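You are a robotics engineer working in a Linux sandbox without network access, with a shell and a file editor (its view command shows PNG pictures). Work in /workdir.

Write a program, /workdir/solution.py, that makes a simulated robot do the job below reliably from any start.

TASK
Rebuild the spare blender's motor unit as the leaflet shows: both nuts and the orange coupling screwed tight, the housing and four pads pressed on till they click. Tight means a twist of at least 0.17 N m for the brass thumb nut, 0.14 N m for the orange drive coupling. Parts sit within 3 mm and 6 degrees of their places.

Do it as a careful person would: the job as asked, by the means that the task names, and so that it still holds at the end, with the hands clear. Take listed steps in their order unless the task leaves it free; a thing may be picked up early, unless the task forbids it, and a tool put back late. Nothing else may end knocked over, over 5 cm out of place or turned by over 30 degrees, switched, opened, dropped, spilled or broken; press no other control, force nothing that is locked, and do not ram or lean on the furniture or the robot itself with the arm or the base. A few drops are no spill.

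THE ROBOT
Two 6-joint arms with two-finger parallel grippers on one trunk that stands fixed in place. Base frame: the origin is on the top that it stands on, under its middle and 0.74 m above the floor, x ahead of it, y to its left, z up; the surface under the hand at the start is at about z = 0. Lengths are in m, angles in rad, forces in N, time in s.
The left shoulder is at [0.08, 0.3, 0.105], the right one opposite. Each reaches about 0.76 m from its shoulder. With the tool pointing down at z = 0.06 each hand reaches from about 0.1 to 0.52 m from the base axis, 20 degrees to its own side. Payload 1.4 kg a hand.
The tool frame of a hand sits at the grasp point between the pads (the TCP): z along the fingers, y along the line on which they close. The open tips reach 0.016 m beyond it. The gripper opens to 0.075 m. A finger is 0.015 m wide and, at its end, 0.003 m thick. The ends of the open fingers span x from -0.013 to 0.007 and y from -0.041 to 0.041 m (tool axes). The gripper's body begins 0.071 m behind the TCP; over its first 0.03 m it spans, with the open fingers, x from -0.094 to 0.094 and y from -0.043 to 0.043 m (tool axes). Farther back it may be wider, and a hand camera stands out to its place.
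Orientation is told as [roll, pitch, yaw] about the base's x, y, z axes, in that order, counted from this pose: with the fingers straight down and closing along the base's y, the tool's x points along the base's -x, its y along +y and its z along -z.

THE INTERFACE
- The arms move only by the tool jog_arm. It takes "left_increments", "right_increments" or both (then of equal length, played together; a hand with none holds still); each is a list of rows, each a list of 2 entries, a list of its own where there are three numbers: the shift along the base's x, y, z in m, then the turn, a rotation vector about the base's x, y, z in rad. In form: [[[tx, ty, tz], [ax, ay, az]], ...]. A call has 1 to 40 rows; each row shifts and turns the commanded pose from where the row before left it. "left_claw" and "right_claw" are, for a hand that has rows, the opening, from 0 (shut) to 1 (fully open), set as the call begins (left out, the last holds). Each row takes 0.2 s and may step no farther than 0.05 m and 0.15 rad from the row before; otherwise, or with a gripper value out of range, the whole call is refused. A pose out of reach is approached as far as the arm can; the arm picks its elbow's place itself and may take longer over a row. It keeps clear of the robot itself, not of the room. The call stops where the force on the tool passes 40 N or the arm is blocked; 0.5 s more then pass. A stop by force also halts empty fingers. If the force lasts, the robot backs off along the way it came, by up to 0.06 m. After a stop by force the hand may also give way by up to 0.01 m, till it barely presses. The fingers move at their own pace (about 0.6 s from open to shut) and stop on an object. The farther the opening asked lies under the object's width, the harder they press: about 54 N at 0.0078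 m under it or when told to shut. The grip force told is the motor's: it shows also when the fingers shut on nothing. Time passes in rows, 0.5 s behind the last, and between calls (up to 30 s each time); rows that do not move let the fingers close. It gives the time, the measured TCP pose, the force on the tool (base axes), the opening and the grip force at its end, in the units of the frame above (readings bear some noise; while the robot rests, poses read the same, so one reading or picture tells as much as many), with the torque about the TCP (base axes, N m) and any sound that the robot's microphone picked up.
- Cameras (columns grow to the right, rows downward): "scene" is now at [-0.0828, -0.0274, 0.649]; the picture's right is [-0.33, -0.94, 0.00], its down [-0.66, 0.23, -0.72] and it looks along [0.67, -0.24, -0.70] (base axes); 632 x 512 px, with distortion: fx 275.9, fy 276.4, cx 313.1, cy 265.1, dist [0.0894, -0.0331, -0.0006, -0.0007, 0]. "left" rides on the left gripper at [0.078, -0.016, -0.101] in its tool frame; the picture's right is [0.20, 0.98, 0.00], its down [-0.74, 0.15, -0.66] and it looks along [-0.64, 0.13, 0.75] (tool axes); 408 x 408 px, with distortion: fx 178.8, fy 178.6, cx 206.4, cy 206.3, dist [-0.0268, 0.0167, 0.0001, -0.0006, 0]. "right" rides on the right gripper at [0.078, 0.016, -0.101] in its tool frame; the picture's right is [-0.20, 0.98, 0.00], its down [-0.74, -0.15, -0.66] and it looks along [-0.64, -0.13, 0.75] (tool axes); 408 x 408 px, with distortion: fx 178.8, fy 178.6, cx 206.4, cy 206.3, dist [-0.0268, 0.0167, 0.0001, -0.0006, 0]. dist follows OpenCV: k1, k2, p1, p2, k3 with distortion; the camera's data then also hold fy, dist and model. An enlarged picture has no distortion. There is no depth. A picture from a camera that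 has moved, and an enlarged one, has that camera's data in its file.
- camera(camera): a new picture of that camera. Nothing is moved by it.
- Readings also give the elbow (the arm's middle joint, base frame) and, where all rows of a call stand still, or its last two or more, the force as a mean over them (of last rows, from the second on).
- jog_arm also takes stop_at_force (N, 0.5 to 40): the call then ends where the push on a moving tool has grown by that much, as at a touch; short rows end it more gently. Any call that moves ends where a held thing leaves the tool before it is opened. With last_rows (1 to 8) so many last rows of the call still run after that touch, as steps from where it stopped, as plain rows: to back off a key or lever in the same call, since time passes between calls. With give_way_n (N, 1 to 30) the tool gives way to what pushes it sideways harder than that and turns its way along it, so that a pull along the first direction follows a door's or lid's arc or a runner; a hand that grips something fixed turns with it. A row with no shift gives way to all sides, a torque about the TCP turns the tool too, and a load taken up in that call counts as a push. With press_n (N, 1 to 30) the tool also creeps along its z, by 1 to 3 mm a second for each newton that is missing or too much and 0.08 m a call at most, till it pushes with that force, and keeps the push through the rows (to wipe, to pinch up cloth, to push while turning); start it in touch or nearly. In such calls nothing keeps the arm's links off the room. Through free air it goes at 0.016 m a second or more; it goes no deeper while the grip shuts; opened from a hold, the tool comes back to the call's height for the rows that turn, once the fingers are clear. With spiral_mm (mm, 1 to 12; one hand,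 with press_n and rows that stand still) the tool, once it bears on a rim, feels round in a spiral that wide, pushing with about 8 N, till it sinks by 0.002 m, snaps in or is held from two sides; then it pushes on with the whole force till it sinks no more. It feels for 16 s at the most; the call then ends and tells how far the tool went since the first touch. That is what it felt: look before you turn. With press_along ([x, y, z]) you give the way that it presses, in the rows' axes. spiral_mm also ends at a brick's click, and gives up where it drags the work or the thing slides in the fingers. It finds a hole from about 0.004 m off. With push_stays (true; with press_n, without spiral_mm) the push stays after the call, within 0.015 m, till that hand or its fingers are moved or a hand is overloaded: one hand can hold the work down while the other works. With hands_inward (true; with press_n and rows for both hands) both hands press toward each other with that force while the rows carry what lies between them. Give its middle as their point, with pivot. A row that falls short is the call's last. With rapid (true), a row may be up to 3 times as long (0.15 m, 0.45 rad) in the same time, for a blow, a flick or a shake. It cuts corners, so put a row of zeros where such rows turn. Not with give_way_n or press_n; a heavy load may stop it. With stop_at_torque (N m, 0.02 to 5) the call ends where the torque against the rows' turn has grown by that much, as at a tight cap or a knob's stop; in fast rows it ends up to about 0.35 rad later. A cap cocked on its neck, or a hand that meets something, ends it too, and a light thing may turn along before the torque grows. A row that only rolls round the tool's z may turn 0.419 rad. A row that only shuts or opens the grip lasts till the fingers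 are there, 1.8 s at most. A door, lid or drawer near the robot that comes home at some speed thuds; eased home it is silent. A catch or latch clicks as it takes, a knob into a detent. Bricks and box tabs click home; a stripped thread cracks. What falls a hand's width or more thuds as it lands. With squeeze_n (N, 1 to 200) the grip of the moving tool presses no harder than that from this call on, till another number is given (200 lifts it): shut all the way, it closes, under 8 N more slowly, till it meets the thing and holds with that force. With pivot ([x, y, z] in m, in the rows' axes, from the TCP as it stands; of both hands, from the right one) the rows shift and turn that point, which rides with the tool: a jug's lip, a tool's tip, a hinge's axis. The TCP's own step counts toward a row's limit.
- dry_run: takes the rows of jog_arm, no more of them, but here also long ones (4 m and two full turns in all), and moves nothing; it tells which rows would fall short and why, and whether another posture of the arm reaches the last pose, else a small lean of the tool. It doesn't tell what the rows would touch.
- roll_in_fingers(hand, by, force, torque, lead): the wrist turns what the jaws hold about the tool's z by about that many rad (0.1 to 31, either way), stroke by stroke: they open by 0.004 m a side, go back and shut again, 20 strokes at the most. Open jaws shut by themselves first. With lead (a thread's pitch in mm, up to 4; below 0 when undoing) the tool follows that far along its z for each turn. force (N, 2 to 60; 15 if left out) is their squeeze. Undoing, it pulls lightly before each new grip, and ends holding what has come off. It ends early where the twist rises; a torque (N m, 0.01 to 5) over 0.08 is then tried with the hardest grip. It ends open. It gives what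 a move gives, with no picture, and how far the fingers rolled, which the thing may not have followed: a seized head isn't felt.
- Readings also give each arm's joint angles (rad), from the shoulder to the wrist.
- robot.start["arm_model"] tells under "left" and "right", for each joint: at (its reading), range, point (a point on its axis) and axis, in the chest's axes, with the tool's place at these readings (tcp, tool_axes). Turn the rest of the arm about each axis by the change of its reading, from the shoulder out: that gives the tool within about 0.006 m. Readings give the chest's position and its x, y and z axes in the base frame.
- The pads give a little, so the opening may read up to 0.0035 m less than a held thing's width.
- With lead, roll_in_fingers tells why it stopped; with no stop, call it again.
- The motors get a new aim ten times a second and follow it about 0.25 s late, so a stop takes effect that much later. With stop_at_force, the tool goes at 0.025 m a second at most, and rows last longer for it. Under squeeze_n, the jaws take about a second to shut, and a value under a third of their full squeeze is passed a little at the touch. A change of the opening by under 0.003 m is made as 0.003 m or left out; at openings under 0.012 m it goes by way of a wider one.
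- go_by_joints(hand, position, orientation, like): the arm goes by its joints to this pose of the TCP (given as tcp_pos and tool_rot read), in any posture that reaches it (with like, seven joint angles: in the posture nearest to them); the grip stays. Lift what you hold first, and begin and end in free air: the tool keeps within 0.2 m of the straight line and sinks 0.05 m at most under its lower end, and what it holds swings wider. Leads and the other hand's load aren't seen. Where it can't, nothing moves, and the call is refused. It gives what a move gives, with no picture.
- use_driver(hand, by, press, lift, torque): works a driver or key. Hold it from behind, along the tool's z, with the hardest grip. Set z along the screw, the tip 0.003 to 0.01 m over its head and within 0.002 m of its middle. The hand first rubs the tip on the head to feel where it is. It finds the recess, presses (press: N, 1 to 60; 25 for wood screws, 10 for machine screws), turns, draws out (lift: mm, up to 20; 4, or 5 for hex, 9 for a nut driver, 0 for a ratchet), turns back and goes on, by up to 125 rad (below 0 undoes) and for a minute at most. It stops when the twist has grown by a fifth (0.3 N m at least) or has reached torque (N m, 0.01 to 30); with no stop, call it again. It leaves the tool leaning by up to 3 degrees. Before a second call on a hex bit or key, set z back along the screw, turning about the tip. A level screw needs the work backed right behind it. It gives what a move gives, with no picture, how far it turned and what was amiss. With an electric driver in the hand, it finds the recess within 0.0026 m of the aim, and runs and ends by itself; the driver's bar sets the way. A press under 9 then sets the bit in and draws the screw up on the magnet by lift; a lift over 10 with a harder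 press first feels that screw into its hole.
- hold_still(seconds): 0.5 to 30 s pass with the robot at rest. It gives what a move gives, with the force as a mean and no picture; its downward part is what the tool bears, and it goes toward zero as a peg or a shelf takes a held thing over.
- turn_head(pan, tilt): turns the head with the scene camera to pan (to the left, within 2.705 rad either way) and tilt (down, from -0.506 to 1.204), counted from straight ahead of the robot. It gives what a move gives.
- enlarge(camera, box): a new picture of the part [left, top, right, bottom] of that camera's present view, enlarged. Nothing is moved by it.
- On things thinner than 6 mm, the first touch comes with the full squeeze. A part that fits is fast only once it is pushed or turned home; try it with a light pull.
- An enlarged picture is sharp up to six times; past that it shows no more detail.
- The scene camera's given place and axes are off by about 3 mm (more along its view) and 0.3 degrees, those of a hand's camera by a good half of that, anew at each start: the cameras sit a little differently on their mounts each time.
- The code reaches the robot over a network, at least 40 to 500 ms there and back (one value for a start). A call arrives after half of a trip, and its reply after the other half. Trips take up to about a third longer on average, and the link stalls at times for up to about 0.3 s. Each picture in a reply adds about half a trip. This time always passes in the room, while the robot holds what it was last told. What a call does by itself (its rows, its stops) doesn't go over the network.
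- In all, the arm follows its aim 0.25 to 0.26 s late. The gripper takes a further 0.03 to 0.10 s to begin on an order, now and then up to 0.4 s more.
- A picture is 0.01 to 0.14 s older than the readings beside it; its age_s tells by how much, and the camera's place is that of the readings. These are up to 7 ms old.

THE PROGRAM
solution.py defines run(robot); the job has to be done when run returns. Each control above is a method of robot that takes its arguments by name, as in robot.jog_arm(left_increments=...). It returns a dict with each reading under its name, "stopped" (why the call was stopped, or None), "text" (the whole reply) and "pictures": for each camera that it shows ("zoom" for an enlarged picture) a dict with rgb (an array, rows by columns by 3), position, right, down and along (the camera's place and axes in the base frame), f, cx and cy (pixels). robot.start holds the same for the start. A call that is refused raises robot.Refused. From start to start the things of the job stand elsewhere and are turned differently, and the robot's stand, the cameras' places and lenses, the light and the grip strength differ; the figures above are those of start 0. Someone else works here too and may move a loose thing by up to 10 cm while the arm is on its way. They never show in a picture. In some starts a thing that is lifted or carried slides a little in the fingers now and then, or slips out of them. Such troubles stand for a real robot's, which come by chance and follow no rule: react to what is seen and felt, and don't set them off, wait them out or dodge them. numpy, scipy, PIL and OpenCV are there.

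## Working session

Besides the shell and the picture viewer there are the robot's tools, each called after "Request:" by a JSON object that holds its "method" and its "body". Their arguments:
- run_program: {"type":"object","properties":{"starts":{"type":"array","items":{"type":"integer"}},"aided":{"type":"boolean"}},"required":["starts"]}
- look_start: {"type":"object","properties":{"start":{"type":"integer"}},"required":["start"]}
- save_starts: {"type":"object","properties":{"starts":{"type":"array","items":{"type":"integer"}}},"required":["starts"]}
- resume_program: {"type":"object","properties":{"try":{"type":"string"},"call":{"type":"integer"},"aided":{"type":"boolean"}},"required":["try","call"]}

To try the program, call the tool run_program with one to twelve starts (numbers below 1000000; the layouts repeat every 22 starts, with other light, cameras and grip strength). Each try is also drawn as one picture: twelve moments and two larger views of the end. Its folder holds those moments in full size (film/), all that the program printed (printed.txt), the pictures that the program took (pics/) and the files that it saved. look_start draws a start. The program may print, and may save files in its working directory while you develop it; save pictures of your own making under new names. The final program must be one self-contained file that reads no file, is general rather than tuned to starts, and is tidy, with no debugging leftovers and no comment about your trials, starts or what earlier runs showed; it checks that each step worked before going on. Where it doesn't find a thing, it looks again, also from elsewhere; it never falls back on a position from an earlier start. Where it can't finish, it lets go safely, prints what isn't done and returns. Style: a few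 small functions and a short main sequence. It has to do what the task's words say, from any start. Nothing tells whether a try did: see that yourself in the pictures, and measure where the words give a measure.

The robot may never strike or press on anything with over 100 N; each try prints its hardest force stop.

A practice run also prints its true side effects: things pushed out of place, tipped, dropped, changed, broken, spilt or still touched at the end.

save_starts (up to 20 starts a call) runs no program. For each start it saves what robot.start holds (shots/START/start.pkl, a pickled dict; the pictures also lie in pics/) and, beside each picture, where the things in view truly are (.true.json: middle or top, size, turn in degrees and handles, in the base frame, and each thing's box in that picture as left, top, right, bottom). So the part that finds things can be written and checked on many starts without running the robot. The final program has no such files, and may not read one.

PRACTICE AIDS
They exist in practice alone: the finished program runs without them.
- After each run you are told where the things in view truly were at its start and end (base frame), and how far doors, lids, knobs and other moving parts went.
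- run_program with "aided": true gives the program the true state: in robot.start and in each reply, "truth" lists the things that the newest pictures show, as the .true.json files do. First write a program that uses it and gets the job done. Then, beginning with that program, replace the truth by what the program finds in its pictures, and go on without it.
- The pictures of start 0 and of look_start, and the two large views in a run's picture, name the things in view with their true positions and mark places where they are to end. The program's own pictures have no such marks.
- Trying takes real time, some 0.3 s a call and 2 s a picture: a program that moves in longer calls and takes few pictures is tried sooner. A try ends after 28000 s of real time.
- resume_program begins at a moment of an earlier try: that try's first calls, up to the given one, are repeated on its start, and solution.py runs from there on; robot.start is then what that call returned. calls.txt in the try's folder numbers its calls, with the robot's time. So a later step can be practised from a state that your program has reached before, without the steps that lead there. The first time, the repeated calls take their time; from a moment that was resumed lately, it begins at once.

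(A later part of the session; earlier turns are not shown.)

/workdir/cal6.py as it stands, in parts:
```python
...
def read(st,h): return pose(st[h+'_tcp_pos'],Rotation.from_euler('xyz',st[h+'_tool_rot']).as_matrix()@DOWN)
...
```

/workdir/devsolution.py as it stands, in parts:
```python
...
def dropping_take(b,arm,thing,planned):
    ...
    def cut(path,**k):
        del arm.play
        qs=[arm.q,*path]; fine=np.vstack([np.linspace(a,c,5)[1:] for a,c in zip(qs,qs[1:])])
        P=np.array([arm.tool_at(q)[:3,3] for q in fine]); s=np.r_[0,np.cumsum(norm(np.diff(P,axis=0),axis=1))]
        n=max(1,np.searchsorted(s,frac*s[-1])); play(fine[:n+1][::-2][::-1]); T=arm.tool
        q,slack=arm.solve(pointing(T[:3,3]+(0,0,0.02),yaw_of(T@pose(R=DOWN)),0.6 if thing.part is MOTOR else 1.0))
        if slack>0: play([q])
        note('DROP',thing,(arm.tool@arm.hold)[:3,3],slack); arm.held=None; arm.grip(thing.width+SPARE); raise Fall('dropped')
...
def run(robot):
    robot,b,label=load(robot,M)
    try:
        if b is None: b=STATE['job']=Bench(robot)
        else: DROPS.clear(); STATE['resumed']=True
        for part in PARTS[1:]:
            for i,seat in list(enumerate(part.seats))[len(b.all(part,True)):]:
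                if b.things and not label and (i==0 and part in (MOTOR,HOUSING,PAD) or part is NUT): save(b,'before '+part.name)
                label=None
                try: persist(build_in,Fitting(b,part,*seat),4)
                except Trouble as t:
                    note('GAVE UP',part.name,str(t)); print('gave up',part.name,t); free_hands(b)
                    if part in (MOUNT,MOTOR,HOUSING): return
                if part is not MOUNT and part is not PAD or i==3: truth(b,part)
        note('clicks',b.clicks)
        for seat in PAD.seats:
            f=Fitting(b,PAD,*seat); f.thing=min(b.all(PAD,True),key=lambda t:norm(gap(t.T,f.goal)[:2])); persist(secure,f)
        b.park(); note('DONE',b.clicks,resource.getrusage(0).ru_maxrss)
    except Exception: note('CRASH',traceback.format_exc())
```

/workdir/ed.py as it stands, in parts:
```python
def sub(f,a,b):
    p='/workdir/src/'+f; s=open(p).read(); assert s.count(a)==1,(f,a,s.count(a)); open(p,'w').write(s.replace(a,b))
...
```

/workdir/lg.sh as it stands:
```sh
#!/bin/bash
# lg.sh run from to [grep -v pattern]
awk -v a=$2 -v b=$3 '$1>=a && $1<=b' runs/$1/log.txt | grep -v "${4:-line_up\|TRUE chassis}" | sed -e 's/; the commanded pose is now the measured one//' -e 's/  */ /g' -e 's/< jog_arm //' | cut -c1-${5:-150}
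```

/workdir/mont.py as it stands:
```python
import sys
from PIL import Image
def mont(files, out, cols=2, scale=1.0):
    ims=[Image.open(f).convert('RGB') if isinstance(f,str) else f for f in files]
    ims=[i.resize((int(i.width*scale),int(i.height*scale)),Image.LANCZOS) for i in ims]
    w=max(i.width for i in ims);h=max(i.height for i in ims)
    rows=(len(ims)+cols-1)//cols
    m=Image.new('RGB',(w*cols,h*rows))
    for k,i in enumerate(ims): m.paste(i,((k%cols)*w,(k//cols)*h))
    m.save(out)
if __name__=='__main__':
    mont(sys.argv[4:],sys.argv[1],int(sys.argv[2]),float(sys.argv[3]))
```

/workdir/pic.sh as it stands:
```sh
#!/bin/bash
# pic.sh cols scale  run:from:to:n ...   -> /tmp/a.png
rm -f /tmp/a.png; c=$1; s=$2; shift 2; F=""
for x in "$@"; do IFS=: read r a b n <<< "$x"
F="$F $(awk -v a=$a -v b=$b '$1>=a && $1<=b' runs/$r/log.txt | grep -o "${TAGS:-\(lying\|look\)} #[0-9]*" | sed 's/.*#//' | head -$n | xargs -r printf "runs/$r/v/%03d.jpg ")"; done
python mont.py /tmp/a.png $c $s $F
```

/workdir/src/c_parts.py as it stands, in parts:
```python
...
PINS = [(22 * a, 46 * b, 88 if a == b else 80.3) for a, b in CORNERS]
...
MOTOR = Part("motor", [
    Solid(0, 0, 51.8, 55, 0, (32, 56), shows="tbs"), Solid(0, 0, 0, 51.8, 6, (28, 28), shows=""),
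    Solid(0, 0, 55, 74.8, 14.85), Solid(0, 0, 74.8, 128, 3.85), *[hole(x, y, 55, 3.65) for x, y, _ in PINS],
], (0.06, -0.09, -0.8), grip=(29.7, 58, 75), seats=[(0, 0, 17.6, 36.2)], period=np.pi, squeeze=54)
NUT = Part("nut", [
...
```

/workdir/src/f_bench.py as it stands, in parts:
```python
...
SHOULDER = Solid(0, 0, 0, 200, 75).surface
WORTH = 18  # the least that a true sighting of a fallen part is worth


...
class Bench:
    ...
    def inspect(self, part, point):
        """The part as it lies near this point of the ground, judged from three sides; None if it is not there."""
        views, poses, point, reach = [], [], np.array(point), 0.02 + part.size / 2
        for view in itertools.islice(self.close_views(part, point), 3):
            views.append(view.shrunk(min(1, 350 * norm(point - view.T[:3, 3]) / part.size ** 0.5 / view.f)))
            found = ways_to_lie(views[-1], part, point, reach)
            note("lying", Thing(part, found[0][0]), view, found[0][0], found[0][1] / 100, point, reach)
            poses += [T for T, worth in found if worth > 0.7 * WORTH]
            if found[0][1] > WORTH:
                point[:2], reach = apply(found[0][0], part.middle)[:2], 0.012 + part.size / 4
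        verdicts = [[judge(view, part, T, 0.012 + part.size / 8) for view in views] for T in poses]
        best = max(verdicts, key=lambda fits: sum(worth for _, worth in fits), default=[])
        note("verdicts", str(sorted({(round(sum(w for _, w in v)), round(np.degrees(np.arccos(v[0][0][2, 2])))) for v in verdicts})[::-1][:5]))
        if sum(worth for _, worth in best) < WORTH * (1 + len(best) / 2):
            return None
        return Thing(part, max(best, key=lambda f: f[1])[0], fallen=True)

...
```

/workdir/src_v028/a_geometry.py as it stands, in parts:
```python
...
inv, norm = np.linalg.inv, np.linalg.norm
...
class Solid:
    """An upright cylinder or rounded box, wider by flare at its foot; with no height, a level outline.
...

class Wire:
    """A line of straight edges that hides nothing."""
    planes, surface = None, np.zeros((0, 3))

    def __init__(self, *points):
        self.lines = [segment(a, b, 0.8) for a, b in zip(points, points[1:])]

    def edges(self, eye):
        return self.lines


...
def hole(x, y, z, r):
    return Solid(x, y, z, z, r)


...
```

View /tmp/a.png

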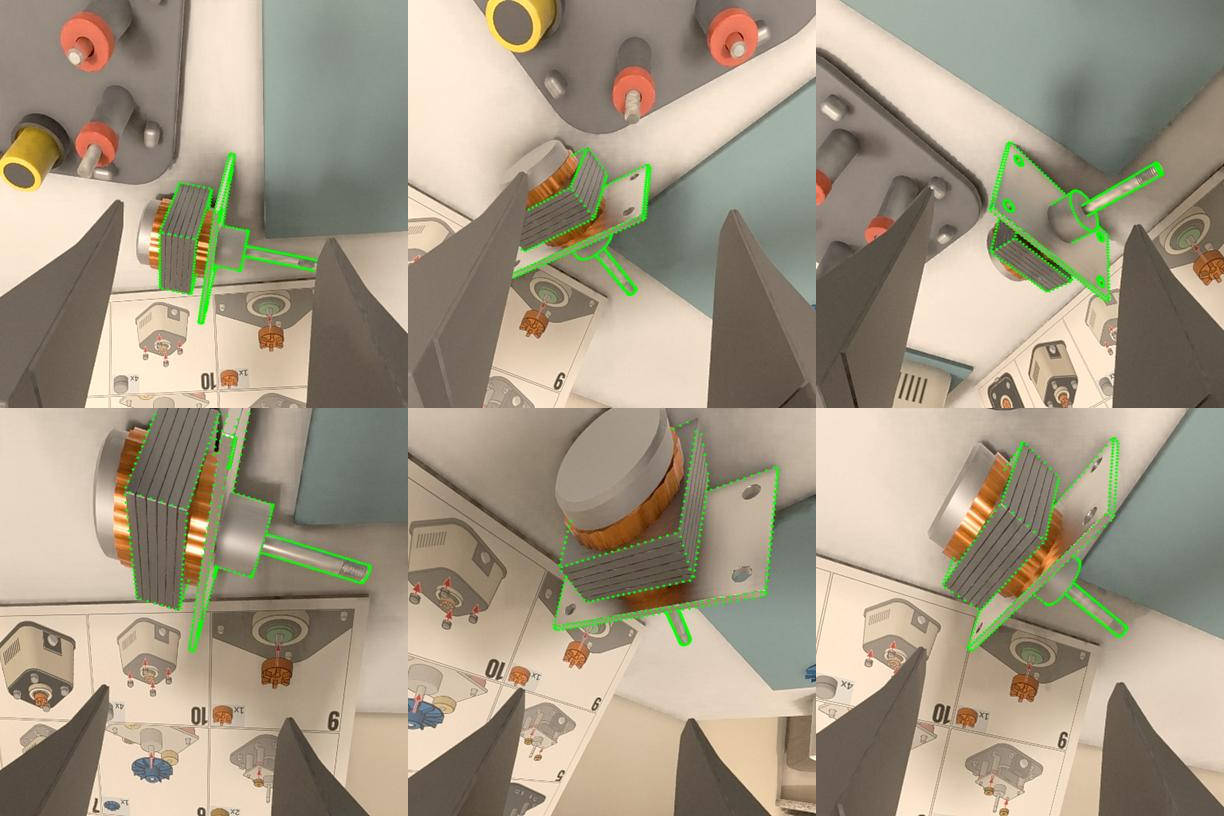

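```bash
cd /workdir && python - <<'E'
from ed import *
sub('a_geometry.py','''class Wire:
''','''class Underside(Solid):
    """A solid whose edges count only where it is seen from the side or from below."""

    def edges(self, eye):
        return super().edges(eye) if eye[2] < 0.6 * norm(eye) else []


class Wire:
''')
sub('c_parts.py','''    Solid(0, 0, 51.8, 55, 0, (32, 56), shows="tbs"), Solid(0, 0, 0, 51.8, 6, (28, 28), shows=""),
    Solid(0, 0, 55, 74.8, 14.85), Solid(0, 0, 74.8, 128, 3.85), *[hole(x, y, 55, 3.65) for x, y, _ in PINS],
''','''    Solid(0, 0, 51.8, 55, 0, (32, 56), shows="tbs"), *[hole(x, y, z, 3.65) for x, y, _ in PINS for z in (51.8, 55)],
    Solid(0, 0, 55, 74.8, 14.85), Solid(0, 0, 74.8, 128, 3.85), Solid(0, 0, 10, 51.8, 24, shows=""),
    Underside(0, 0, 19.5, 43, 0, (28, 28), shows="tbs"), Underside(0, 0, 0, 10, 21.5, shows="bs"),
''')
E
time OMP_NUM_THREADS=1 timeout 560 python /tmp/t5.py motor 028:156 028:157 | cut -c1-170
```

```text
ok  028 54 motor true 0 got 0: 31@0 22@0 39@0 [(108, 1), (90, 1), (88, 1), (47, 26), (47, 3)] 62s
ok  028 107 motor true 83 got 82: 22@115 23@113 40@83 [(120, 83), (72, 89), (67, 68), (48, 177), (48, 113)] 59s
BAD 028 109 motor true 83 got 118: 27@89 22@31 27@89 [(69, 118), (65, 117), (64, 116), (63, 90), (58, 70)] 67s
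ok  028 110 motor true -1 got None: 18@90 19@157 15@3 [(45, 158), (39, 85), (36, 91), (35, 145), (35, 31)] 62s
BAD 028 112 motor true -1 got 86: 22@86 24@90 20@117 [(54, 86), (53, 94), (47, 91), (44, 114), (44, 92)] 68s
ok  028 156 switch true 180 got 179: 47@179 40@179 48@179 [(132, 180), (116, 180), (116, 0), (104, 0), (103, 0)] 87s
BAD 028 157 switch true 119 got 90: 38@90 34@90 36@90 [(109, 90), (108, 90), (107, 90), (99, 90), (91, 90)] 85s
ok  027 9 motor true 83 got 82: 22@63 35@83 32@82 [(99, 82), (98, 82), (58, 117), (56, 113), (56, 88)] 63s
real	4m39.742s
user	8m45.366s
sys	0m23.292s
```

```bash
cd /workdir && python - <<'E'
from ed import *
sub('f_bench.py','''WORTH = 18  # the least that a true sighting of a fallen part is worth
''','')
sub('f_bench.py','''0.02 + part.size / 2
        for view in itertools.islice''','''0.02 + part.size / 2
        least = 15 + 150 * part.size  # what a true sighting is worth in one view
        for view in itertools.islice''')
sub('f_bench.py','worth > 0.7 * WORTH]','worth > 0.7 * least]')
sub('f_bench.py','found[0][1] > WORTH:','found[0][1] > least:')
sub('f_bench.py','< WORTH * (1 + len(best) / 2):','< least * (1 + len(best) / 2):')
s=open('devsolution.py').read()
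import re
s=re.sub(r'DROPS=\{.*\}\.get',"DROPS={242:[CAPACITOR,SWITCH,MOTOR,NUT,FAN,PAD],244:[SWITCH,MOUNT,MOTOR,NUT,COUPLING,PAD],245:[CAPACITOR,MOUNT,NUT,FAN,RING,HOUSING],248:[SWITCH,MOTOR,NUT,HOUSING,WASHER,PAD]}.get",s)
s=s.replace("0.6 if thing.part is MOTOR else 1.0)","rng.uniform(0,0.2 if thing.part in (MOTOR,HOUSING) else 0.7))").replace("T[:3,3]+(0,0,0.02)","T[:3,3]+(0,0,0.005)").replace("*seat),4)","*seat),3)")
open('devsolution.py','w').write(s)
E
grep -n "WORTH" src/*.py; grep -n "DROPS=\|uniform" devsolution.py | cut -c1-220; cp devsolution.py solution.py; python build.py /tmp/final_try.py; wc -l /tmp/final_try.py
```

```text
5:DROPS={242:[CAPACITOR,SWITCH,MOTOR,NUT,FAN,PAD],244:[SWITCH,MOUNT,MOTOR,NUT,COUPLING,PAD],245:[CAPACITOR,MOUNT,NUT,FAN,RING,HOUSING],248:[SWITCH,MOTOR,NUT,HOUSING,WASHER,PAD]}.get(START,[])
13:    DROPS.remove(thing.part); play=arm.play; frac=rng.uniform(0.1,0.9)
19:        q,slack=arm.solve(pointing(T[:3,3]+(0,0,0.005),yaw_of(T@pose(R=DOWN)),rng.uniform(0,0.2 if thing.part in (MOTOR,HOUSING) else 0.7)))
unused arg edges eye
1591 lines; longest 119
1590 /tmp/final_try.py
```

Request:
{"method": "run_program", "body": {"starts": [242,244,245,248], "aided": true}}

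```text
start 242: the program ran to its end; ended at 1363 s after 511 calls; force stops 0; side effects: none; picture: runs/029_start242/film.png
truly, at the start (base frame, m): blender chassis middle [0.353, -0.216, 0.044], turned -78.0 degrees; speed switch block middle [0.366, 0.033, 0.029], turned -88.0 degrees; yellow capacitor middle [0.368, 0.113, 0.029], turned -88.0 degrees; red rubber mount middle [0.281, 0.18, 0.013], turned -88.0 degrees; red rubber mount middle [0.283, 0.12, 0.013], turned -88.0 degrees; red rubber mount middle [0.285, 0.06, 0.013], turned -88.0 degrees; red rubber mount middle [0.287, 0.0, 0.013], turned -88.0 degrees; blender motor middle [0.47, 0.056, 0.072], turned -88.0 degrees; blue cooling fan middle [0.471, 0.196, 0.018], turned -88.0 degrees; cream seat ring middle [0.312, -0.442, 0.014], turned -92.0 degrees; green washer middle [0.393, -0.604, 0.018], turned -92.0 degrees; brass thumb nut middle [0.365, 0.223, 0.015], turned -88.0 degrees; brass thumb nut middle [0.367, 0.168, 0.015], turned -88.0 degrees; cream housing middle [0.442, -0.455, 0.067], turned -92.0 degrees; grey jug pad middle [0.253, -0.395, 0.016], turned -92.0 degrees; grey jug pad middle [0.252, -0.455, 0.016], turned -92.0 degrees
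truly, at the end (base frame, m): blender chassis middle [0.353, -0.216, 0.044], turned -78.0 degrees; speed switch block middle [0.416, 0.075, 0.029], turned -88.0 degrees; yellow capacitor middle [0.404, -0.206, 0.035], turned -115.0 degrees; red rubber mount middle [0.322, -0.176, 0.063], turned -178.0 degrees; red rubber mount middle [0.384, -0.257, 0.063], turned -146.0 degrees; red rubber mount middle [0.341, -0.266, 0.063], turned -140.0 degrees; red rubber mount middle [0.365, -0.168, 0.063], turned -113.0 degrees; blender motor middle [0.457, -0.136, 0.058], turned -117.0 degrees; blue cooling fan middle [0.472, 0.196, 0.018], turned -88.0 degrees; green washer middle [0.393, -0.604, 0.018], turned -92.0 degrees; brass thumb nut middle [0.366, 0.223, 0.015], turned -88.0 degrees; brass thumb nut middle [0.367, 0.168, 0.015], turned -88.0 degrees; cream housing middle [0.442, -0.455, 0.067], turned -92.0 degrees; grey jug pad middle [0.25, -0.515, 0.016], turned -92.0 degrees; grey jug pad middle [0.248, -0.575, 0.016], turned -92.0 degrees; orange drive coupling middle [0.314, -0.562, 0.017], turned -92.0 degrees
Looking again, as dropped.
Looking again, as the switch is not where it was.
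Looking again, as the fingers did not close on the switch.
gave up switch the left arm was stopped on its way
Looking again, as the motor is not where it was.
Looking again, as dropped.
gave up motor the motor is not where it was

start 244: the program ran to its end; ended at 4921 s after 2156 calls; force stops 0; side effects: none; picture: runs/029_start244/film.png
truly, at the start (base frame, m): blender chassis middle [0.348, 0.065, 0.044], turned -75.0 degrees; speed switch block middle [0.345, 0.25, 0.029], turned -90.0 degrees; yellow capacitor middle [0.35, 0.33, 0.029], turned -90.0 degrees; red rubber mount middle [0.265, 0.4, 0.013], turned -90.0 degrees; red rubber mount middle [0.265, 0.34, 0.013], turned -90.0 degrees; red rubber mount middle [0.265, 0.28, 0.013], turned -90.0 degrees; red rubber mount middle [0.265, 0.22, 0.013], turned -90.0 degrees; blender motor middle [0.45, 0.27, 0.072], turned -90.0 degrees; blue cooling fan middle [0.455, 0.41, 0.018], turned -90.0 degrees; cream seat ring middle [0.306, -0.249, 0.014], turned -87.0 degrees; green washer middle [0.4, -0.404, 0.018], turned -87.0 degrees; brass thumb nut middle [0.35, 0.44, 0.015], turned -90.0 degrees; brass thumb nut middle [0.35, 0.385, 0.015], turned -90.0 degrees; cream housing middle [0.437, -0.251, 0.067], turned -87.0 degrees; grey jug pad middle [0.244, -0.208, 0.016], turned -87.0 degrees; grey jug pad middle [0.247, -0.268, 0.016], turned -87.0 degrees
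truly, at the end (base frame, m): blender chassis middle [0.347, 0.065, 0.044], turned -74.0 degrees; speed switch block middle [0.279, 0.046, 0.035], turned -74.0 degrees; blender motor middle [0.346, 0.065, 0.082], turned -74.0 degrees; cream seat ring middle [0.346, 0.065, 0.124], turned -6.0 degrees; green washer middle [0.347, 0.065, 0.134], turned -9.0 degrees; cream housing middle [0.347, 0.065, 0.073], turned -74.0 degrees; grey jug pad middle [0.119, 0.122, 0.009], turned -9.0 degrees; grey jug pad middle [0.247, -0.268, 0.016], turned -87.0 degrees; grey jug pad middle [0.251, -0.328, 0.016], turned -87.0 degrees; grey jug pad middle [0.254, -0.387, 0.016], turned -87.0 degrees; orange drive coupling middle [0.17, -0.011, 0.009], turned 61.0 degrees; left parts board middle [0.375, 0.325, 0.004], turned -90.0 degrees; right parts board middle [0.375, -0.305, 0.011], turned -87.0 degrees
Looking again, as dropped.
Looking again, as dropped.
Looking again, as the mount is not where it was.
Looking again, as dropped.
Looking again, as dropped.
The nut is tight at a reading of 0.46 N m.
The nut is tight at a reading of 0.51 N m.
Looking again, as dropped.
Looking again, as the housing is not where it was.
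gave up coupling the coupling is not where it was
Looking again, as dropped.
Looking again, as the fingers did not close on the pad.
gave up pad the fingers did not close on the pad
Looking again, as the fingers did not close on the pad.
Looking again, as the pad is not where it was.
gave up pad the pad is not where it was
Looking again, as the fingers did not close on the pad.
Looking again, as the fingers did not close on the pad.
gave up pad the pad does not stay upright
Looking again, as the pad does not stay upright.
Looking again, as the pad does not stay upright.
gave up pad the pad does not stay upright

start 245: the program ran to its end; ended at 411 s after 242 calls; force stops 0; side effects: none; picture: runs/029_start245/film.png
truly, at the start (base frame, m): blender chassis middle [0.369, -0.218, 0.044], turned -76.0 degrees; speed switch block middle [0.343, 0.037, 0.029], turned -88.0 degrees; yellow capacitor middle [0.345, 0.117, 0.029], turned -88.0 degrees; red rubber mount middle [0.258, 0.184, 0.013], turned -88.0 degrees; red rubber mount middle [0.26, 0.124, 0.013], turned -88.0 degrees; red rubber mount middle [0.262, 0.064, 0.013], turned -88.0 degrees; red rubber mount middle [0.264, 0.004, 0.013], turned -88.0 degrees; blender motor middle [0.447, 0.061, 0.072], turned -88.0 degrees; blue cooling fan middle [0.447, 0.201, 0.018], turned -88.0 degrees; cream seat ring middle [0.317, -0.463, 0.014], turned -97.0 degrees; brass thumb nut middle [0.341, 0.227, 0.015], turned -88.0 degrees; brass thumb nut middle [0.343, 0.172, 0.015], turned -88.0 degrees; cream housing middle [0.445, -0.49, 0.067], turned -97.0 degrees; grey jug pad middle [0.264, -0.41, 0.016], turned -97.0 degrees; grey jug pad middle [0.256, -0.47, 0.016], turned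 -97.0 degrees; grey jug pad middle [0.248, -0.529, 0.016], turned -97.0 degrees
truly, at the end (base frame, m): blender chassis middle [0.369, -0.218, 0.044], turned -76.0 degrees; speed switch block middle [0.301, -0.236, 0.035], turned -76.0 degrees; yellow capacitor middle [0.42, -0.206, 0.035], turned -151.0 degrees; red rubber mount middle [0.258, 0.184, 0.013], turned -88.0 degrees; red rubber mount middle [0.26, 0.124, 0.013], turned -88.0 degrees; red rubber mount middle [0.262, 0.064, 0.013], turned -88.0 degrees; red rubber mount middle [0.38, 0.026, 0.013], turned -102.0 degrees; blender motor middle [0.447, 0.06, 0.072], turned -88.0 degrees; blue cooling fan middle [0.447, 0.201, 0.018], turned -88.0 degrees; cream seat ring middle [0.317, -0.463, 0.014], turned -97.0 degrees; green washer middle [0.381, -0.632, 0.018], turned -97.0 degrees; brass thumb nut middle [0.341, 0.227, 0.015], turned -88.0 degrees; brass thumb nut middle [0.343, 0.172, 0.015], turned -88.0 degrees; cream housing middle [0.445, -0.49, 0.067], turned -97.0 degrees; grey jug pad middle [0.264, -0.41, 0.016], turned -97.0 degrees; grey jug pad middle [0.256, -0.47, 0.016], turned -97.0 degrees
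Looking again, as dropped.
Looking again, as dropped.
Looking again, as the mount is not where it was.
gave up mount the chassis is not where it was

start 248: the program ran to its end; ended at 1103 s after 472 calls; force stops 0; side effects: none; picture: runs/029_start248/film.png
truly, at the start (base frame, m): blender chassis middle [0.302, 0.103, 0.044], turned -101.0 degrees; speed switch block middle [0.292, 0.289, 0.029], turned -94.0 degrees; yellow capacitor middle [0.302, 0.368, 0.029], turned -94.0 degrees; red rubber mount middle [0.221, 0.444, 0.013], turned -94.0 degrees; red rubber mount middle [0.217, 0.384, 0.013], turned -94.0 degrees; red rubber mount middle [0.214, 0.324, 0.013], turned -94.0 degrees; red rubber mount middle [0.21, 0.264, 0.013], turned -94.0 degrees; blender motor middle [0.398, 0.302, 0.072], turned -94.0 degrees; blue cooling fan middle [0.412, 0.441, 0.018], turned -94.0 degrees; cream seat ring middle [0.28, -0.176, 0.014], turned -92.0 degrees; green washer middle [0.361, -0.339, 0.018], turned -92.0 degrees; brass thumb nut middle [0.309, 0.478, 0.015], turned -94.0 degrees; brass thumb nut middle [0.305, 0.423, 0.015], turned -94.0 degrees; cream housing middle [0.41, -0.19, 0.067], turned -92.0 degrees; grey jug pad middle [0.222, -0.13, 0.016], turned -92.0 degrees; grey jug pad middle [0.22, -0.19, 0.016], turned -92.0 degrees
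truly, at the end (base frame, m): blender chassis middle [0.305, 0.103, 0.044], turned -99.0 degrees; speed switch block middle [0.155, -0.097, 0.021], turned 71.0 degrees; yellow capacitor middle [0.351, 0.092, 0.039], turned -141.0 degrees; red rubber mount middle [0.291, 0.151, 0.063], turned -154.0 degrees; red rubber mount middle [0.32, 0.055, 0.063], turned -113.0 degrees; red rubber mount middle [0.276, 0.062, 0.063], turned -93.0 degrees; red rubber mount middle [0.334, 0.146, 0.063], turned -52.0 degrees; blender motor middle [0.494, 0.248, 0.038], turned -104.0 degrees; blue cooling fan middle [0.412, 0.441, 0.018], turned -94.0 degrees; cream seat ring middle [0.28, -0.176, 0.014], turned -92.0 degrees; green washer middle [0.361, -0.339, 0.018], turned -92.0 degrees; brass thumb nut middle [0.309, 0.478, 0.015], turned -94.0 degrees; brass thumb nut middle [0.305, 0.423, 0.015], turned -94.0 degrees; cream housing middle [0.41, -0.19, 0.067], turned -92.0 degrees; grey jug pad middle [0.222, -0.13, 0.016], turned -92.0 degrees; grey jug pad middle [0.22, -0.19, 0.016], turned -92.0 degrees
Looking again, as dropped.
Looking again, as the fingers did not close on the switch.
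gave up switch the fingers did not close on the switch
Looking again, as dropped.
Looking again, as no hand gets at the fallen motor.
gave up motor no hand gets at the fallen motor
```

```bash
cd /workdir; cat rec.sh; ./rec.sh 029_start245 0 500 2>&1 | cut -c1-170 | head -90
```

```text
#!/bin/bash
# rec.sh run from to
awk -v a=$2 -v b=$3 '$1>=a && $1<=b' runs/$1/log.txt | grep "DROP\|FELL\|candidate\|verdicts\|turn \|leans\|TROUBLE\|RECOV\|GAVE\|stopped\|set down\|out of reach\|CHECKPOINT fallen${4:+\\|$4}" | sed -e 's/  */ /g' -e 's/verdicts \[\]/-/' | cut -c1-${5:-125}
 77.1 DROP capacitor [402.2 5.7 119.5] 0.05692
 79.3 TROUBLE dropped
 108.4 CHECKPOINT fallen capacitor call 57
 108.4 FELL capacitor [[0.398, -0.005, 0.029], [0.008, 0.05], -115.0, 0]
 111.0 candidate capacitor [396.7 0.5 8. ]
 147.0 verdicts [(116, 0), (114, 0), (88, 180), (84, 180), (77, 180)]
 147.0 RECOVERED capacitor [398.8 -5.1 8. ]
 252.3 DROP mount [290.2 -10.4 65. ] 0.3681
 254.1 TROUBLE dropped
 274.0 CHECKPOINT fallen mount call 165
 274.0 FELL mount [[0.258, 0.184, 0.013], [0.008, 0.018], -88.0, 0]
 274.0 FELL mount [[0.26, 0.124, 0.013], [0.008, 0.018], -88.0, 0]
 274.0 FELL mount [[0.262, 0.064, 0.013], [0.008, 0.018], -88.0, 0]
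 274.0 FELL mount [[0.291, -0.015, 0.013], [0.008, 0.018], -94.0, 0]
 276.6 candidate mount [289.2 -9.8 8. ]
 303.4 verdicts [(107, 2), (100, 2), (94, 2)]
 303.4 RECOVERED mount [288.8 -8.5 8.1]
 311.5 TROUBLE the mount is not where it was
 336.6 CHECKPOINT fallen mount call 202
 336.6 FELL mount [[0.258, 0.184, 0.013], [0.008, 0.018], -88.0, 0]
 336.6 FELL mount [[0.26, 0.124, 0.013], [0.008, 0.018], -88.0, 0]
 336.6 FELL mount [[0.262, 0.064, 0.013], [0.008, 0.018], -88.0, 0]
 336.6 FELL mount [[0.38, 0.027, 0.013], [0.008, 0.018], -98.0, 0]
 339.1 candidate mount [377.7 32.3 8. ]
 368.2 verdicts [(118, 2), (117, 2)]
 368.2 RECOVERED mount [381. 31.5 11.1]
 398.9 TROUBLE the chassis is not where it was
 398.9 GAVE UP mount the chassis is not where it was
 407.7 set down [ 1. 0. -1.5 6.1 -2.9 -2.4] [-0.1, -0.9, 4.3]
```

```bash
cd /workdir && ./rec.sh 029_start242 100 1400 2>&1 | cut -c1-150 | head -120
```

```text
 105.3 CHECKPOINT fallen capacitor call 58
 105.3 FELL capacitor [[0.386, 0.097, 0.029], [0.008, 0.05], -91.0, 0]
 107.8 candidate capacitor [386.9 96.1 8. ]
 143.0 verdicts [(111, 0), (109, 0), (87, 180), (86, 180), (9, 101)]
 143.0 RECOVERED capacitor [386.8 96.7 8.1]
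 206.8 TROUBLE the switch is not where it was
 231.2 CHECKPOINT fallen switch call 129
 231.2 FELL block [[0.416, 0.075, 0.029], [0.008, 0.05], -88.0, 0]
 233.6 candidate switch [420.6 74.1 8. ]
 304.1 verdicts [(146, 0), (145, 0), (132, 180), (131, 180), (131, 0)]
 304.1 RECOVERED switch [423.6 74.9 7.7]
 354.7 TROUBLE the fingers did not close on the switch
 361.6 TROUBLE the left arm was stopped on its way
 361.6 GAVE UP switch the left arm was stopped on its way
 488.4 set down [ -0.4 -2.4 1.6 -7.5 -3.5 -750.6] [2.2, -2.7, 6.6]
 549.0 TROUBLE the motor is not where it was
 571.9 CHECKPOINT fallen motor call 319
 571.9 FELL motor [[0.498, 0.053, 0.072], [0.008, 0.136], -78.0, 0]
 574.4 candidate motor [497.1 51.4 8. ]
 627.0 verdicts [(132, 0), (127, 3), (77, 1), (53, 1), (48, 25)]
 627.0 RECOVERED motor [495.5 49.5 3.4]
 675.9 DROP motor [465.1 -69.4 90.1] -0.5471
 676.8 TROUBLE dropped
 697.4 CHECKPOINT fallen motor call 370
 697.4 FELL motor [[0.457, -0.136, 0.058], [-0.032, 0.149], -117.0, 50]
 699.9 candidate motor [ 476. -142. 0.]
 767.8 verdicts [(51, 38), (49, 67), (46, 36), (39, 64)]
 767.8 candidate motor [418. -76. 0.]
 852.6 verdicts [(42, 38)]
 852.6 candidate motor [ 40. 540. 0.]
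 888.1 candidate motor [424. 472. 0.]
 895.3 candidate motor [ 436. -308. 0.]
 956.4 -
 981.2 candidate motor [ 154. -638. 0.]
1037.3 -
1070.3 candidate motor [484. 462. 0.]
1076.6 candidate motor [530. 216. 8.]
1134.1 verdicts [(23, 96), (22, 153), (18, 116), (10, 112)]
1159.8 candidate motor [ 222. -664. 0.]
1231.1 -
1253.2 candidate motor [ 440. -164. 0.]
1321.8 verdicts [(63, 44), (48, 64), (34, 35), (34, 34)]
1321.8 turn motor right 0.4314 0.02971 [160. 0. 0.]
1321.8 leans [41. 46. 6. 1.]
1360.3 TROUBLE the motor is not where it was
1360.3 GAVE UP motor the motor is not where it was
```

```bash
cd /workdir && ./lg.sh 029_start242 185 365 2>&1 | cut -c1-170; ./lg.sh 029_start245 365 410 2>&1 | cut -c1-170; ./lg.sh 029_start242 535 552 2>&1 | cut -c1-170
```

```text
 188.0 look #15 chassis 0.84 d [-0.3 0.2 0.3 1. -0.3 -0.6] at [ 356.4 -216.2 -0.1]
 188.0 held #16 capacitor 0.70 d [-0.6 -0.1 0.3 1. 2.2 0. ] at [ 407.2 -205.2 33.2]
 198.1 lowered capacitor to 0.0039 at [-0. -0.8 4.5] [0.4, 0.8, 1.5]
 199.1 lowered capacitor to -0.003 at [ 0.1 -0.7 1.4] [0.0, 1.1, 5.8]
 199.1 look #17 chassis 0.79 d [-0. -0.2 -0.5 -1.8 -0.2 1.1] at [ 356.3 -216.5 -0.5]
 199.1 held #18 capacitor 0.71 d [-0.6 -0.1 0.3 -0.2 3.1 0. ] at [ 407.5 -206. 16.4]
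 199.1 SEEN capacitor [-0.3 -0.6 2.2] [ 4.4 -3. -2.1]
 202.2 CHECK #19 capacitor 0.70 d [ 0.1 -0.1 2.3 3.8 -4.6 0. ] at [ 407.5 -205.7 16.5]
 202.2 TRUE capacitor [[0.404, -0.206], [0.014, 0.056], -115.0, 0]
 202.2 plan switch right 0.6171
 202.2 relay [160. 0. 0.] 0.2503 0.2348
 206.8 travel right 0.07 0.00034 [ 4.5 -1.4 9.3 15.1 -8.6 -9.6]
 206.8 look #20 switch 0.32 d [ 16.4 14.9 23.9 2.3 4.1 -63.7] at [387.7 46.4 31.9]
 206.8 TROUBLE the switch is not where it was
 209.9 travel left 0.35 0 [ 1. 0. 2.6 1.7 -8.6 1.5]
 215.7 travel right 0.35 0 [ -3.6 2.5 -3.3 -16.1 2.7 8.7]
 215.7 unit #21 chassis 0.77 d [-2.3 -1. -2.4 2. 0.4 0.6] at [ 353.9 -217.5 -2.7]
 215.7 survey 19
 231.2 CHECKPOINT fallen switch call 129
 231.2 FELL block [[0.416, 0.075, 0.029], [0.008, 0.05], -88.0, 0]
 232.5 travel left 0.35 0 [-0.5 -0.3 2.7 -0.2 -8.5 0.4]
 233.6 travel right 0.35 0 [ 3.7 -0.2 -4.7 2.8 15.5 -0.6]
 233.6 candidate switch [420.6 74.1 8. ]
 241.4 travel left 0 0 [ 0.9 3.2 -2.2 8.9 5.1 10.2]
 241.4 lying #22 switch 0.48 d [0. 0. 0. 0. 0. 0.] at [420.5 74.3 6.7]
 272.2 travel left 0 0 [ -1.9 -2. 2.1 -19.1 2. -9.4]
 272.2 lying #23 switch 0.54 d [0. 0. 0. 0. 0. 0.] at [423.6 74.9 7.7]
 304.1 travel left 0 0 [ 0.4 -1.7 -5.7 7.7 -5.4 6.5]
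 304.1 lying #24 switch 0.44 d [0. 0. 0. 0. 0. 0.] at [418.7 77.3 9.3]
 304.1 verdicts [(146, 0), (145, 0), (132, 180), (131, 180), (131, 0)]
 304.1 RECOVERED switch [423.6 74.9 7.7]
 304.1 plan switch left 6.734
 304.1 relay [160. 0. 0.] 6.008 0.2338
 336.6 travel left 0.15 0.0003161 [ -1.2 -0.6 8.6 -20.1 -11.7 -5. ]
 336.6 look #25 switch 0.89 d [-3.3 -1.2 1.8 8.1 8.8 2.1] at [420.3 73.7 9.5]
 347.5 look #26 switch 0.83 d [ 0.8 0.6 -1.5 -5.9 9.4 0.4] at [421.1 74.3 8. ]
 351.5 at grip [-1.1 1.6 15.1 -0.3 -9.2 8. ]
 353.5 gripped 0 24.7 [ 9.7 1.3 12.3 -3.6 -41.6 7.2]
 354.7 TROUBLE the fingers did not close on the switch
 361.6 travel left 0.35 0 [ -1.2 -9.6 -68.1 11.5 -7.7 -109.4]
 361.6 TROUBLE the left arm was stopped on its way
 361.6 GAVE UP switch the left arm was stopped on its way
 361.6 plan mount right 0.1196
 364.6 travel left 0.35 0 [ 0.3 -0.4 2.3 -0.1 -8.7 4. ]
 368.2 travel left 0 0 [-0.6 -3.2 -5.8 5.8 6.3 13.7]
 368.2 lying #39 mount 0.42 d [0. 0. 0. 0. 0. 0.] at [381. 31.5 11.2]
 368.2 verdicts [(118, 2), (117, 2)]
 368.2 RECOVERED mount [381. 31.5 11.1]
 368.2 plan mount right 0.5917
 377.7 travel left 0.35 0 [ 0.8 0.5 3.7 16.7 -10.8 0.6]
 383.9 travel right 0.15 0 [ 1.1 -1. 2. 2.7 -6.2 4. ]
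 383.9 look #40 mount 0.75 d [ -4.8 3.3 -2.2 35.4 -58.8 2.1] at [376.2 34.8 8.9]
 389.6 look #41 mount 0.74 d [ 0.6 -1.5 -0.7 6.1 98.3 0.3] at [376.8 33.3 8.3]
 392.5 at grip [-0. -0.4 -1. -3.4 2.5 0.6]
 394.4 gripped 0.0152 7.7 [ 0.7 1.1 -0.8 2.8 2.4 -0.3]
 398.9 travel right 0.15 0 [ 4.3 4. 10.6 20.5 -22.6 -4. ]
 398.9 look #42 chassis 0.42 d [ 8.3 -0.6 -4.8 -6.5 17.9 14.1] at [ 374.6 -211.7 -4.8]
 398.9 TROUBLE the chassis is not where it was
 398.9 GAVE UP mount the chassis is not where it was
 404.7 travel right 0.07 0.005149 [-0.7 -0.3 6.1 8.7 4.2 3.6]
 407.7 set down [ 1. 0. -1.5 6.1 -2.9 -2.4] [-0.1, -0.9, 4.3]
 538.7 lowered mount to 0.0142 at [-0. 0.2 14.4] [0.9, 2.1, 2.0]
 540.1 lowered mount to -0.003 at [ 0.5 0.3 -0.9] [2.4, 2.6, 5.7]
 540.1 look #66 chassis 0.65 d [-0.4 0.3 -0.4 1.1 -0. 2. ] at [ 362.2 -214.2 -0.9]
 540.1 held #67 mount 0.72 d [-0.8 -0.3 1. -9. 1.1 -0. ] at [ 331.3 -173.6 58.8]
 540.1 SEEN mount [0.1 0.2 0.5] [-11.1 2.3 -6. ]
 543.3 CHECK #68 mount 0.88 d [ -0.7 -0.5 2.3 -0.5 -21.6 -0. ] at [ 330.6 -174.1 60.6]
 543.3 TRUE mount [[0.322, -0.176], [0.058, 0.068], -178.0, 0]
 543.3 TRUE mount [[0.365, -0.167], [0.058, 0.068], -120.0, 0]
 543.3 TRUE mount [[0.384, -0.257], [0.058, 0.068], -146.0, 0]
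 543.3 TRUE mount [[0.341, -0.266], [0.058, 0.068], -140.0, 0]
 544.7 CHECKPOINT before motor call 301
 544.7 plan motor right 0.6938
 549.0 travel right 0.15 0 [ 3.1 -2.9 4.6 10.3 -2.1 3. ]
 549.0 look #69 motor 0.38 d [ 30.3 1. 2. -11.4 1.7 29.8] at [499.5 55.4 10. ]
 549.0 TROUBLE the motor is not where it was
```

```bash
cd /workdir && ./rec.sh 029_start248 100 1400 "gripped\|at grip" 2>&1 | cut -c1-150 | head -70
```

```text
 111.5 at grip [-0.1 0. -0.8 1.4 0.1 -2.7]
 113.2 gripped 0.0174 22.5 [-0.3 0.3 -1.4 -1. 3.2 -2.7]
 121.1 DROP switch [250.5 136.6 131. ] 0.2255
 122.2 TROUBLE dropped
 156.0 CHECKPOINT fallen switch call 79
 156.0 FELL block [[0.306, 0.123, 0.028], [0.014, 0.041], -143.0, 90]
 159.4 candidate switch [307. 129.7 14.7]
 238.3 verdicts [(81, 90), (79, 90), (78, 90), (70, 90), (69, 90)]
 238.3 turn switch right 3.952 0.05008 [140. -40. 0.]
 238.3 leans [90. 46. 40. 4.]
 295.5 at grip [-3.2 0.9 -0.8 -0.2 7.6 6.7]
 297.7 gripped 0.051 20.2 [ -8.1 -3.1 -2.8 -21.2 27.4 7.9]
 312.2 set down [ -5.2 1.8 6.4 15.8 40. -16.4] [2.3, 1.2, 4.5]
 395.1 verdicts [(119, 180), (114, 180), (113, 180), (113, 1), (113, 0)]
 395.1 turn switch right 4.508 0.03404 [140. -40. 0.]
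 395.1 leans [180. 29. 46. 106.]
 430.8 < jog_arm right hand out of reach, approached as far as the arm can: row 26 (row 26: joint 4 at its end (1 is at the s
 445.0 at grip [ 0.7 -0.3 -0.3 -8.2 5.5 -1.4]
 447.2 gripped 0.0264 22.2 [ 0.2 -0.9 -0.6 -9.6 7. -1.8]
 448.3 TROUBLE the fingers did not close on the switch
 474.1 CHECKPOINT fallen switch call 151
 474.1 FELL block [[0.151, -0.096, 0.021], [0.0, 0.042], 71.0, 180]
 477.3 candidate switch [157.6 -97.7 0. ]
 540.2 verdicts [(118, 180), (117, 180), (112, 0), (107, 180), (107, 0)]
 540.2 turn switch right 4.169 0.03389 [140. -40. 0.]
 540.2 leans [180. 34. 46. 100.]
 583.2 at grip [ 0.4 -0.6 -1. -6.3 4.1 4.6]
 585.6 gripped 0.0264 20.7 [-0.1 -0.7 -0.9 1.5 5.6 -0.3]
 586.8 TROUBLE the fingers did not close on the switch
 586.8 GAVE UP switch the fingers did not close on the switch
 606.2 at grip [ 0. -0.2 0.5 -0.8 -2.6 1.9]
 608.3 gripped 0.0151 8.3 [-1.2 -0.3 0. -5.7 2. 2.2]
 637.2 at grip [ 0.8 0.3 0.3 -1.2 1.2 0.3]
 639.4 gripped 0.0159 9.5 [-1. 0. -1.3 -3.6 6.3 -0.5]
 669.9 at grip [ 0.3 1.2 -0.2 0.2 -0.4 0.1]
 672.5 gripped 0.0151 9.3 [ 0.2 -0.4 -1.5 -5.2 -2.3 -1.4]
 708.0 at grip [-0.5 0.4 0.7 -1.5 4.9 -4.5]
 710.2 gripped 0.0154 7.2 [-0.3 0.1 1. -1.8 2.4 -2.3]
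 748.5 at grip [-0.1 0.3 -2.2 -0.7 10.1 -2.4]
 749.6 gripped 0.0293 56.5 [-0. 0.2 -2.2 -0.8 8.4 -2.6]
 754.0 DROP motor [385.1 276.2 50.1] 0.4202
 755.2 TROUBLE dropped
 784.1 CHECKPOINT fallen motor call 307
 784.1 FELL motor [[0.494, 0.248, 0.038], [0.003, 0.073], -104.0, 87]
 787.4 candidate motor [516. 214. 0.]
 787.4 candidate motor [574. 120. 0.]
 787.4 candidate motor [584. 14. 0.]
 798.5 candidate motor [512. 192. 0.]
 807.9 candidate motor [508. 182. 0.]
 817.0 candidate motor [ 410. -472. 0.]
 828.4 candidate motor [598. 280. 0.]
 840.7 candidate motor [502. 248. 0.]
 914.3 verdicts [(112, 87), (102, 91), (86, 62), (83, 62), (75, 111)]
 914.3 turn motor left inf None [120. 120. 0.]
 914.3 TROUBLE no hand gets at the fallen motor
 963.3 CHECKPOINT fallen motor call 397
 963.3 FELL motor [[0.494, 0.248, 0.038], [0.003, 0.073], -104.0, 87]
 966.6 candidate motor [516. 216. 0.]
 966.6 candidate motor [574. 120. 0.]
 966.6 candidate motor [584. 14. 0.]
 976.9 candidate motor [598. 300. 0.]
 985.5 candidate motor [508. 182. 0.]
 994.1 candidate motor [ 410. -472. 0.]
1005.2 candidate motor [524. 198. 0.]
1014.8 candidate motor [500. 248. 0.]
1076.9 verdicts [(110, 88), (99, 93), (86, 91), (81, 113), (80, 121)]
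1076.9 turn motor left inf None [120. 120. 0.]
1076.9 TROUBLE no hand gets at the fallen motor
1076.9 GAVE UP motor no hand gets at the fallen motor
```

```bash
cd /workdir && ./rec.sh 029_start244 100 3700 "TROUBLE" 2>&1 | grep -v "CHECKPOINT\|set down" | cut -c1-120 | awk '!/FELL/ || !/, 0\]$/ || /coupling|block|motor/' | head -120; TAGS='look' ./pic.sh 4 0.7 029_start245:398:399:1 029_start242:336:348:2 029_start245:383:384:1
```

```text
 124.4 DROP switch [348.3 202.7 69. ] 0.3876
 125.6 TROUBLE dropped
 159.2 FELL block [[0.342, 0.196, 0.029], [0.008, 0.05], -88.0, 0]
 162.4 candidate switch [354.6 198.6 8. ]
 246.4 verdicts [(125, 1), (122, 2), (111, 179), (111, 1), (107, 179)]
 246.4 RECOVERED switch [347. 200.7 9.7]
 330.7 DROP mount [316.7 186. 84.2] 0.8116
 331.8 TROUBLE dropped
 357.9 FELL mount [[0.324, 0.155, 0.005], [0.0, 0.01], 99.0, 180]
 361.2 candidate mount [330.8 156.4 0. ]
 393.9 verdicts [(115, 2), (114, 2), (12, 63), (10, 71)]
 393.9 RECOVERED mount [324.6 163. 1.4]
 538.8 TROUBLE the mount is not where it was
 563.5 FELL mount [[0.355, 0.116, 0.063], [0.058, 0.068], 132.0, 180]
 566.8 candidate mount [297.4 338.1 8. ]
 595.1 verdicts [(124, 2), (123, 2), (122, 2), (20, 59)]
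 595.1 RECOVERED mount [278. 344.9 11.1]
 655.9 DROP motor [418.1 210.1 72.6] 0.06133
 657.2 TROUBLE dropped
 680.5 FELL motor [[0.373, 0.262, 0.072], [0.008, 0.136], -94.0, 0]
 683.8 candidate motor [379.5 263.6 8. ]
 745.5 verdicts [(112, 0), (111, 0)]
 745.5 RECOVERED motor [369.8 266.8 10.1]
 837.1 DROP nut [387.5 269.6 84.1] 0.3941
 838.3 TROUBLE dropped
 867.3 candidate nut [396.4 268.8 8. ]
 905.9 verdicts [(82, 5), (81, 5), (79, 5), (61, 179), (10, 81)]
 905.9 RECOVERED nut [386.6 271. 9. ]
1539.0 DROP coupling [297.6 25.7 176.5] 0.4312
1540.2 TROUBLE dropped
1560.0 FELL coupling [[0.297, 0.022, 0.127], [0.118, 0.136], 35.0, 0]
1563.2 candidate coupling [299.3 31.6 117.8]
1601.0 verdicts [(73, 176), (72, 1), (71, 1), (69, 177), (68, 177)]
1601.0 turn coupling left 3.897 0.03195 [160. 0. 0.]
1601.0 leans [177. 52. 40. 86.]
1668.9 verdicts [(74, 87), (71, 87), (70, 87), (48, 91), (44, 91)]
1668.9 turn coupling left 0.6881 0.0315 [160. 0. 0.]
1668.9 leans [87. 40. 34. 12.]
1738.6 verdicts [(89, 0), (86, 0), (71, 176), (66, 178), (66, 176)]
1738.6 RECOVERED coupling [169.5 -0.9 0.7]
1774.7 TROUBLE the housing is not where it was
1806.2 FELL coupling [[0.17, -0.011, 0.009], [0.0, 0.018], 61.0, 0]
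1809.4 candidate coupling [176.1 -10.1 0. ]
1842.7 verdicts [(76, 175), (71, 175), (68, 0), (67, 175), (24, 83)]
1842.7 turn coupling left 4.319 0.03225 [160. 0. 0.]
1842.7 leans [175. 40. 40. 95.]
1860.8 TROUBLE the coupling is not where it was
1860.8 GAVE UP coupling the coupling is not where it was
1933.5 DROP pad [332.6 49.1 213.1] 0.1154
1934.7 TROUBLE dropped
1951.7 FELL pad [[0.329, 0.01, 0.126], [0.118, 0.133], -24.0, 180]
1955.0 candidate pad [ 532. -220. 0.]
1989.4 -
1989.4 candidate pad [ 538. -336. 0.]
2020.3 -
2020.3 candidate pad [ 536. -296. 0.]
2053.6 -
2072.8 candidate pad [582. 340. 0.]
2082.7 candidate pad [304. 170. 0.]
2118.9 verdicts [(23, 68)]
2132.4 candidate pad [337.1 26. 117.8]
2170.1 verdicts [(78, 176), (77, 176), (76, 176), (52, 5), (51, 5)]
2170.1 turn pad left 4.348 0.01918 [120. 120. 0.]
2170.1 leans [176. 52. 34. 91.]
2203.5 TROUBLE the fingers did not close on the pad
2224.6 FELL pad [[0.329, 0.01, 0.126], [0.118, 0.133], -24.0, 180]
2227.8 candidate pad [ 532. -220. 0.]
2268.4 -
2268.4 candidate pad [ 536. -296. 0.]
2306.8 -
2306.8 candidate pad [ 538. -338. 0.]
2342.5 -
2361.2 candidate pad [514. 220. 8.]
2392.9 -
2404.8 candidate pad [512. 104. 0.]
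2430.7 -
2442.5 candidate pad [325.8 20.8 117.8]
2478.4 verdicts [(76, 176), (74, 176), (59, 4), (58, 4), (1, 90)]
2478.4 turn pad right 5.533 0.01918 [120. 120. 0.]
2478.4 leans [176. 46. 40. 97.]
2517.4 TROUBLE the fingers did not close on the pad
2517.4 GAVE UP pad the fingers did not close on the pad
2545.2 TROUBLE the fingers did not close on the pad
2564.4 FELL pad [[0.33, 0.004, 0.126], [0.118, 0.133], -24.0, 180]
2567.7 candidate pad [ 532. -218. 0.]
2600.4 -
2600.4 candidate pad [ 536. -298. 0.]
2630.2 -
2630.2 candidate pad [ 538. -338. 0.]
2657.2 -
2673.2 candidate pad [598. 342. 0.]
2682.8 candidate pad [324. 174. 0.]
2711.6 verdicts [(32, 69)]
2718.0 candidate pad [325.6 16.4 117.8]
2749.2 verdicts [(74, 176), (73, 176), (53, 4), (51, 4), (39, 4)]
2749.2 turn pad left 4.149 0.01921 [120. 120. 0.]
2749.2 leans [175. 52. 34. 90.]
2770.2 TROUBLE the pad is not where it was
2792.4 FELL pad [[0.33, 0.004, 0.126], [0.118, 0.133], -24.0, 180]
2795.8 candidate pad [ 532. -222. 0.]
2832.0 -
2832.0 candidate pad [ 536. -298. 0.]
2869.2 -
2869.2 candidate pad [ 538. -330. 0.]
2904.9 -
2921.7 candidate pad [580. 340. 0.]
2930.8 candidate pad [310. 170. 0.]
2960.4 verdicts [(35, 68)]
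2967.4 candidate pad [337.6 16.9 117.8]
3001.0 verdicts [(84, 176), (83, 176), (80, 176), (63, 4), (61, 4)]
3001.0 turn pad left 4.098 0.01856 [120. 120. 0.]
3001.0 leans [175. 52. 34. 90.]
3021.3 TROUBLE the pad is not where it was
3021.3 GAVE UP pad the pad is not where it was
3044.4 TROUBLE the fingers did not close on the pad
3063.8 FELL pad [[0.335, 0.005, 0.126], [0.118, 0.133], -20.0, 180]
3067.2 candidate pad [ 532. -220. 0.]
3103.5 -
3103.5 candidate pad [ 538. -338. 0.]
3132.1 -
```

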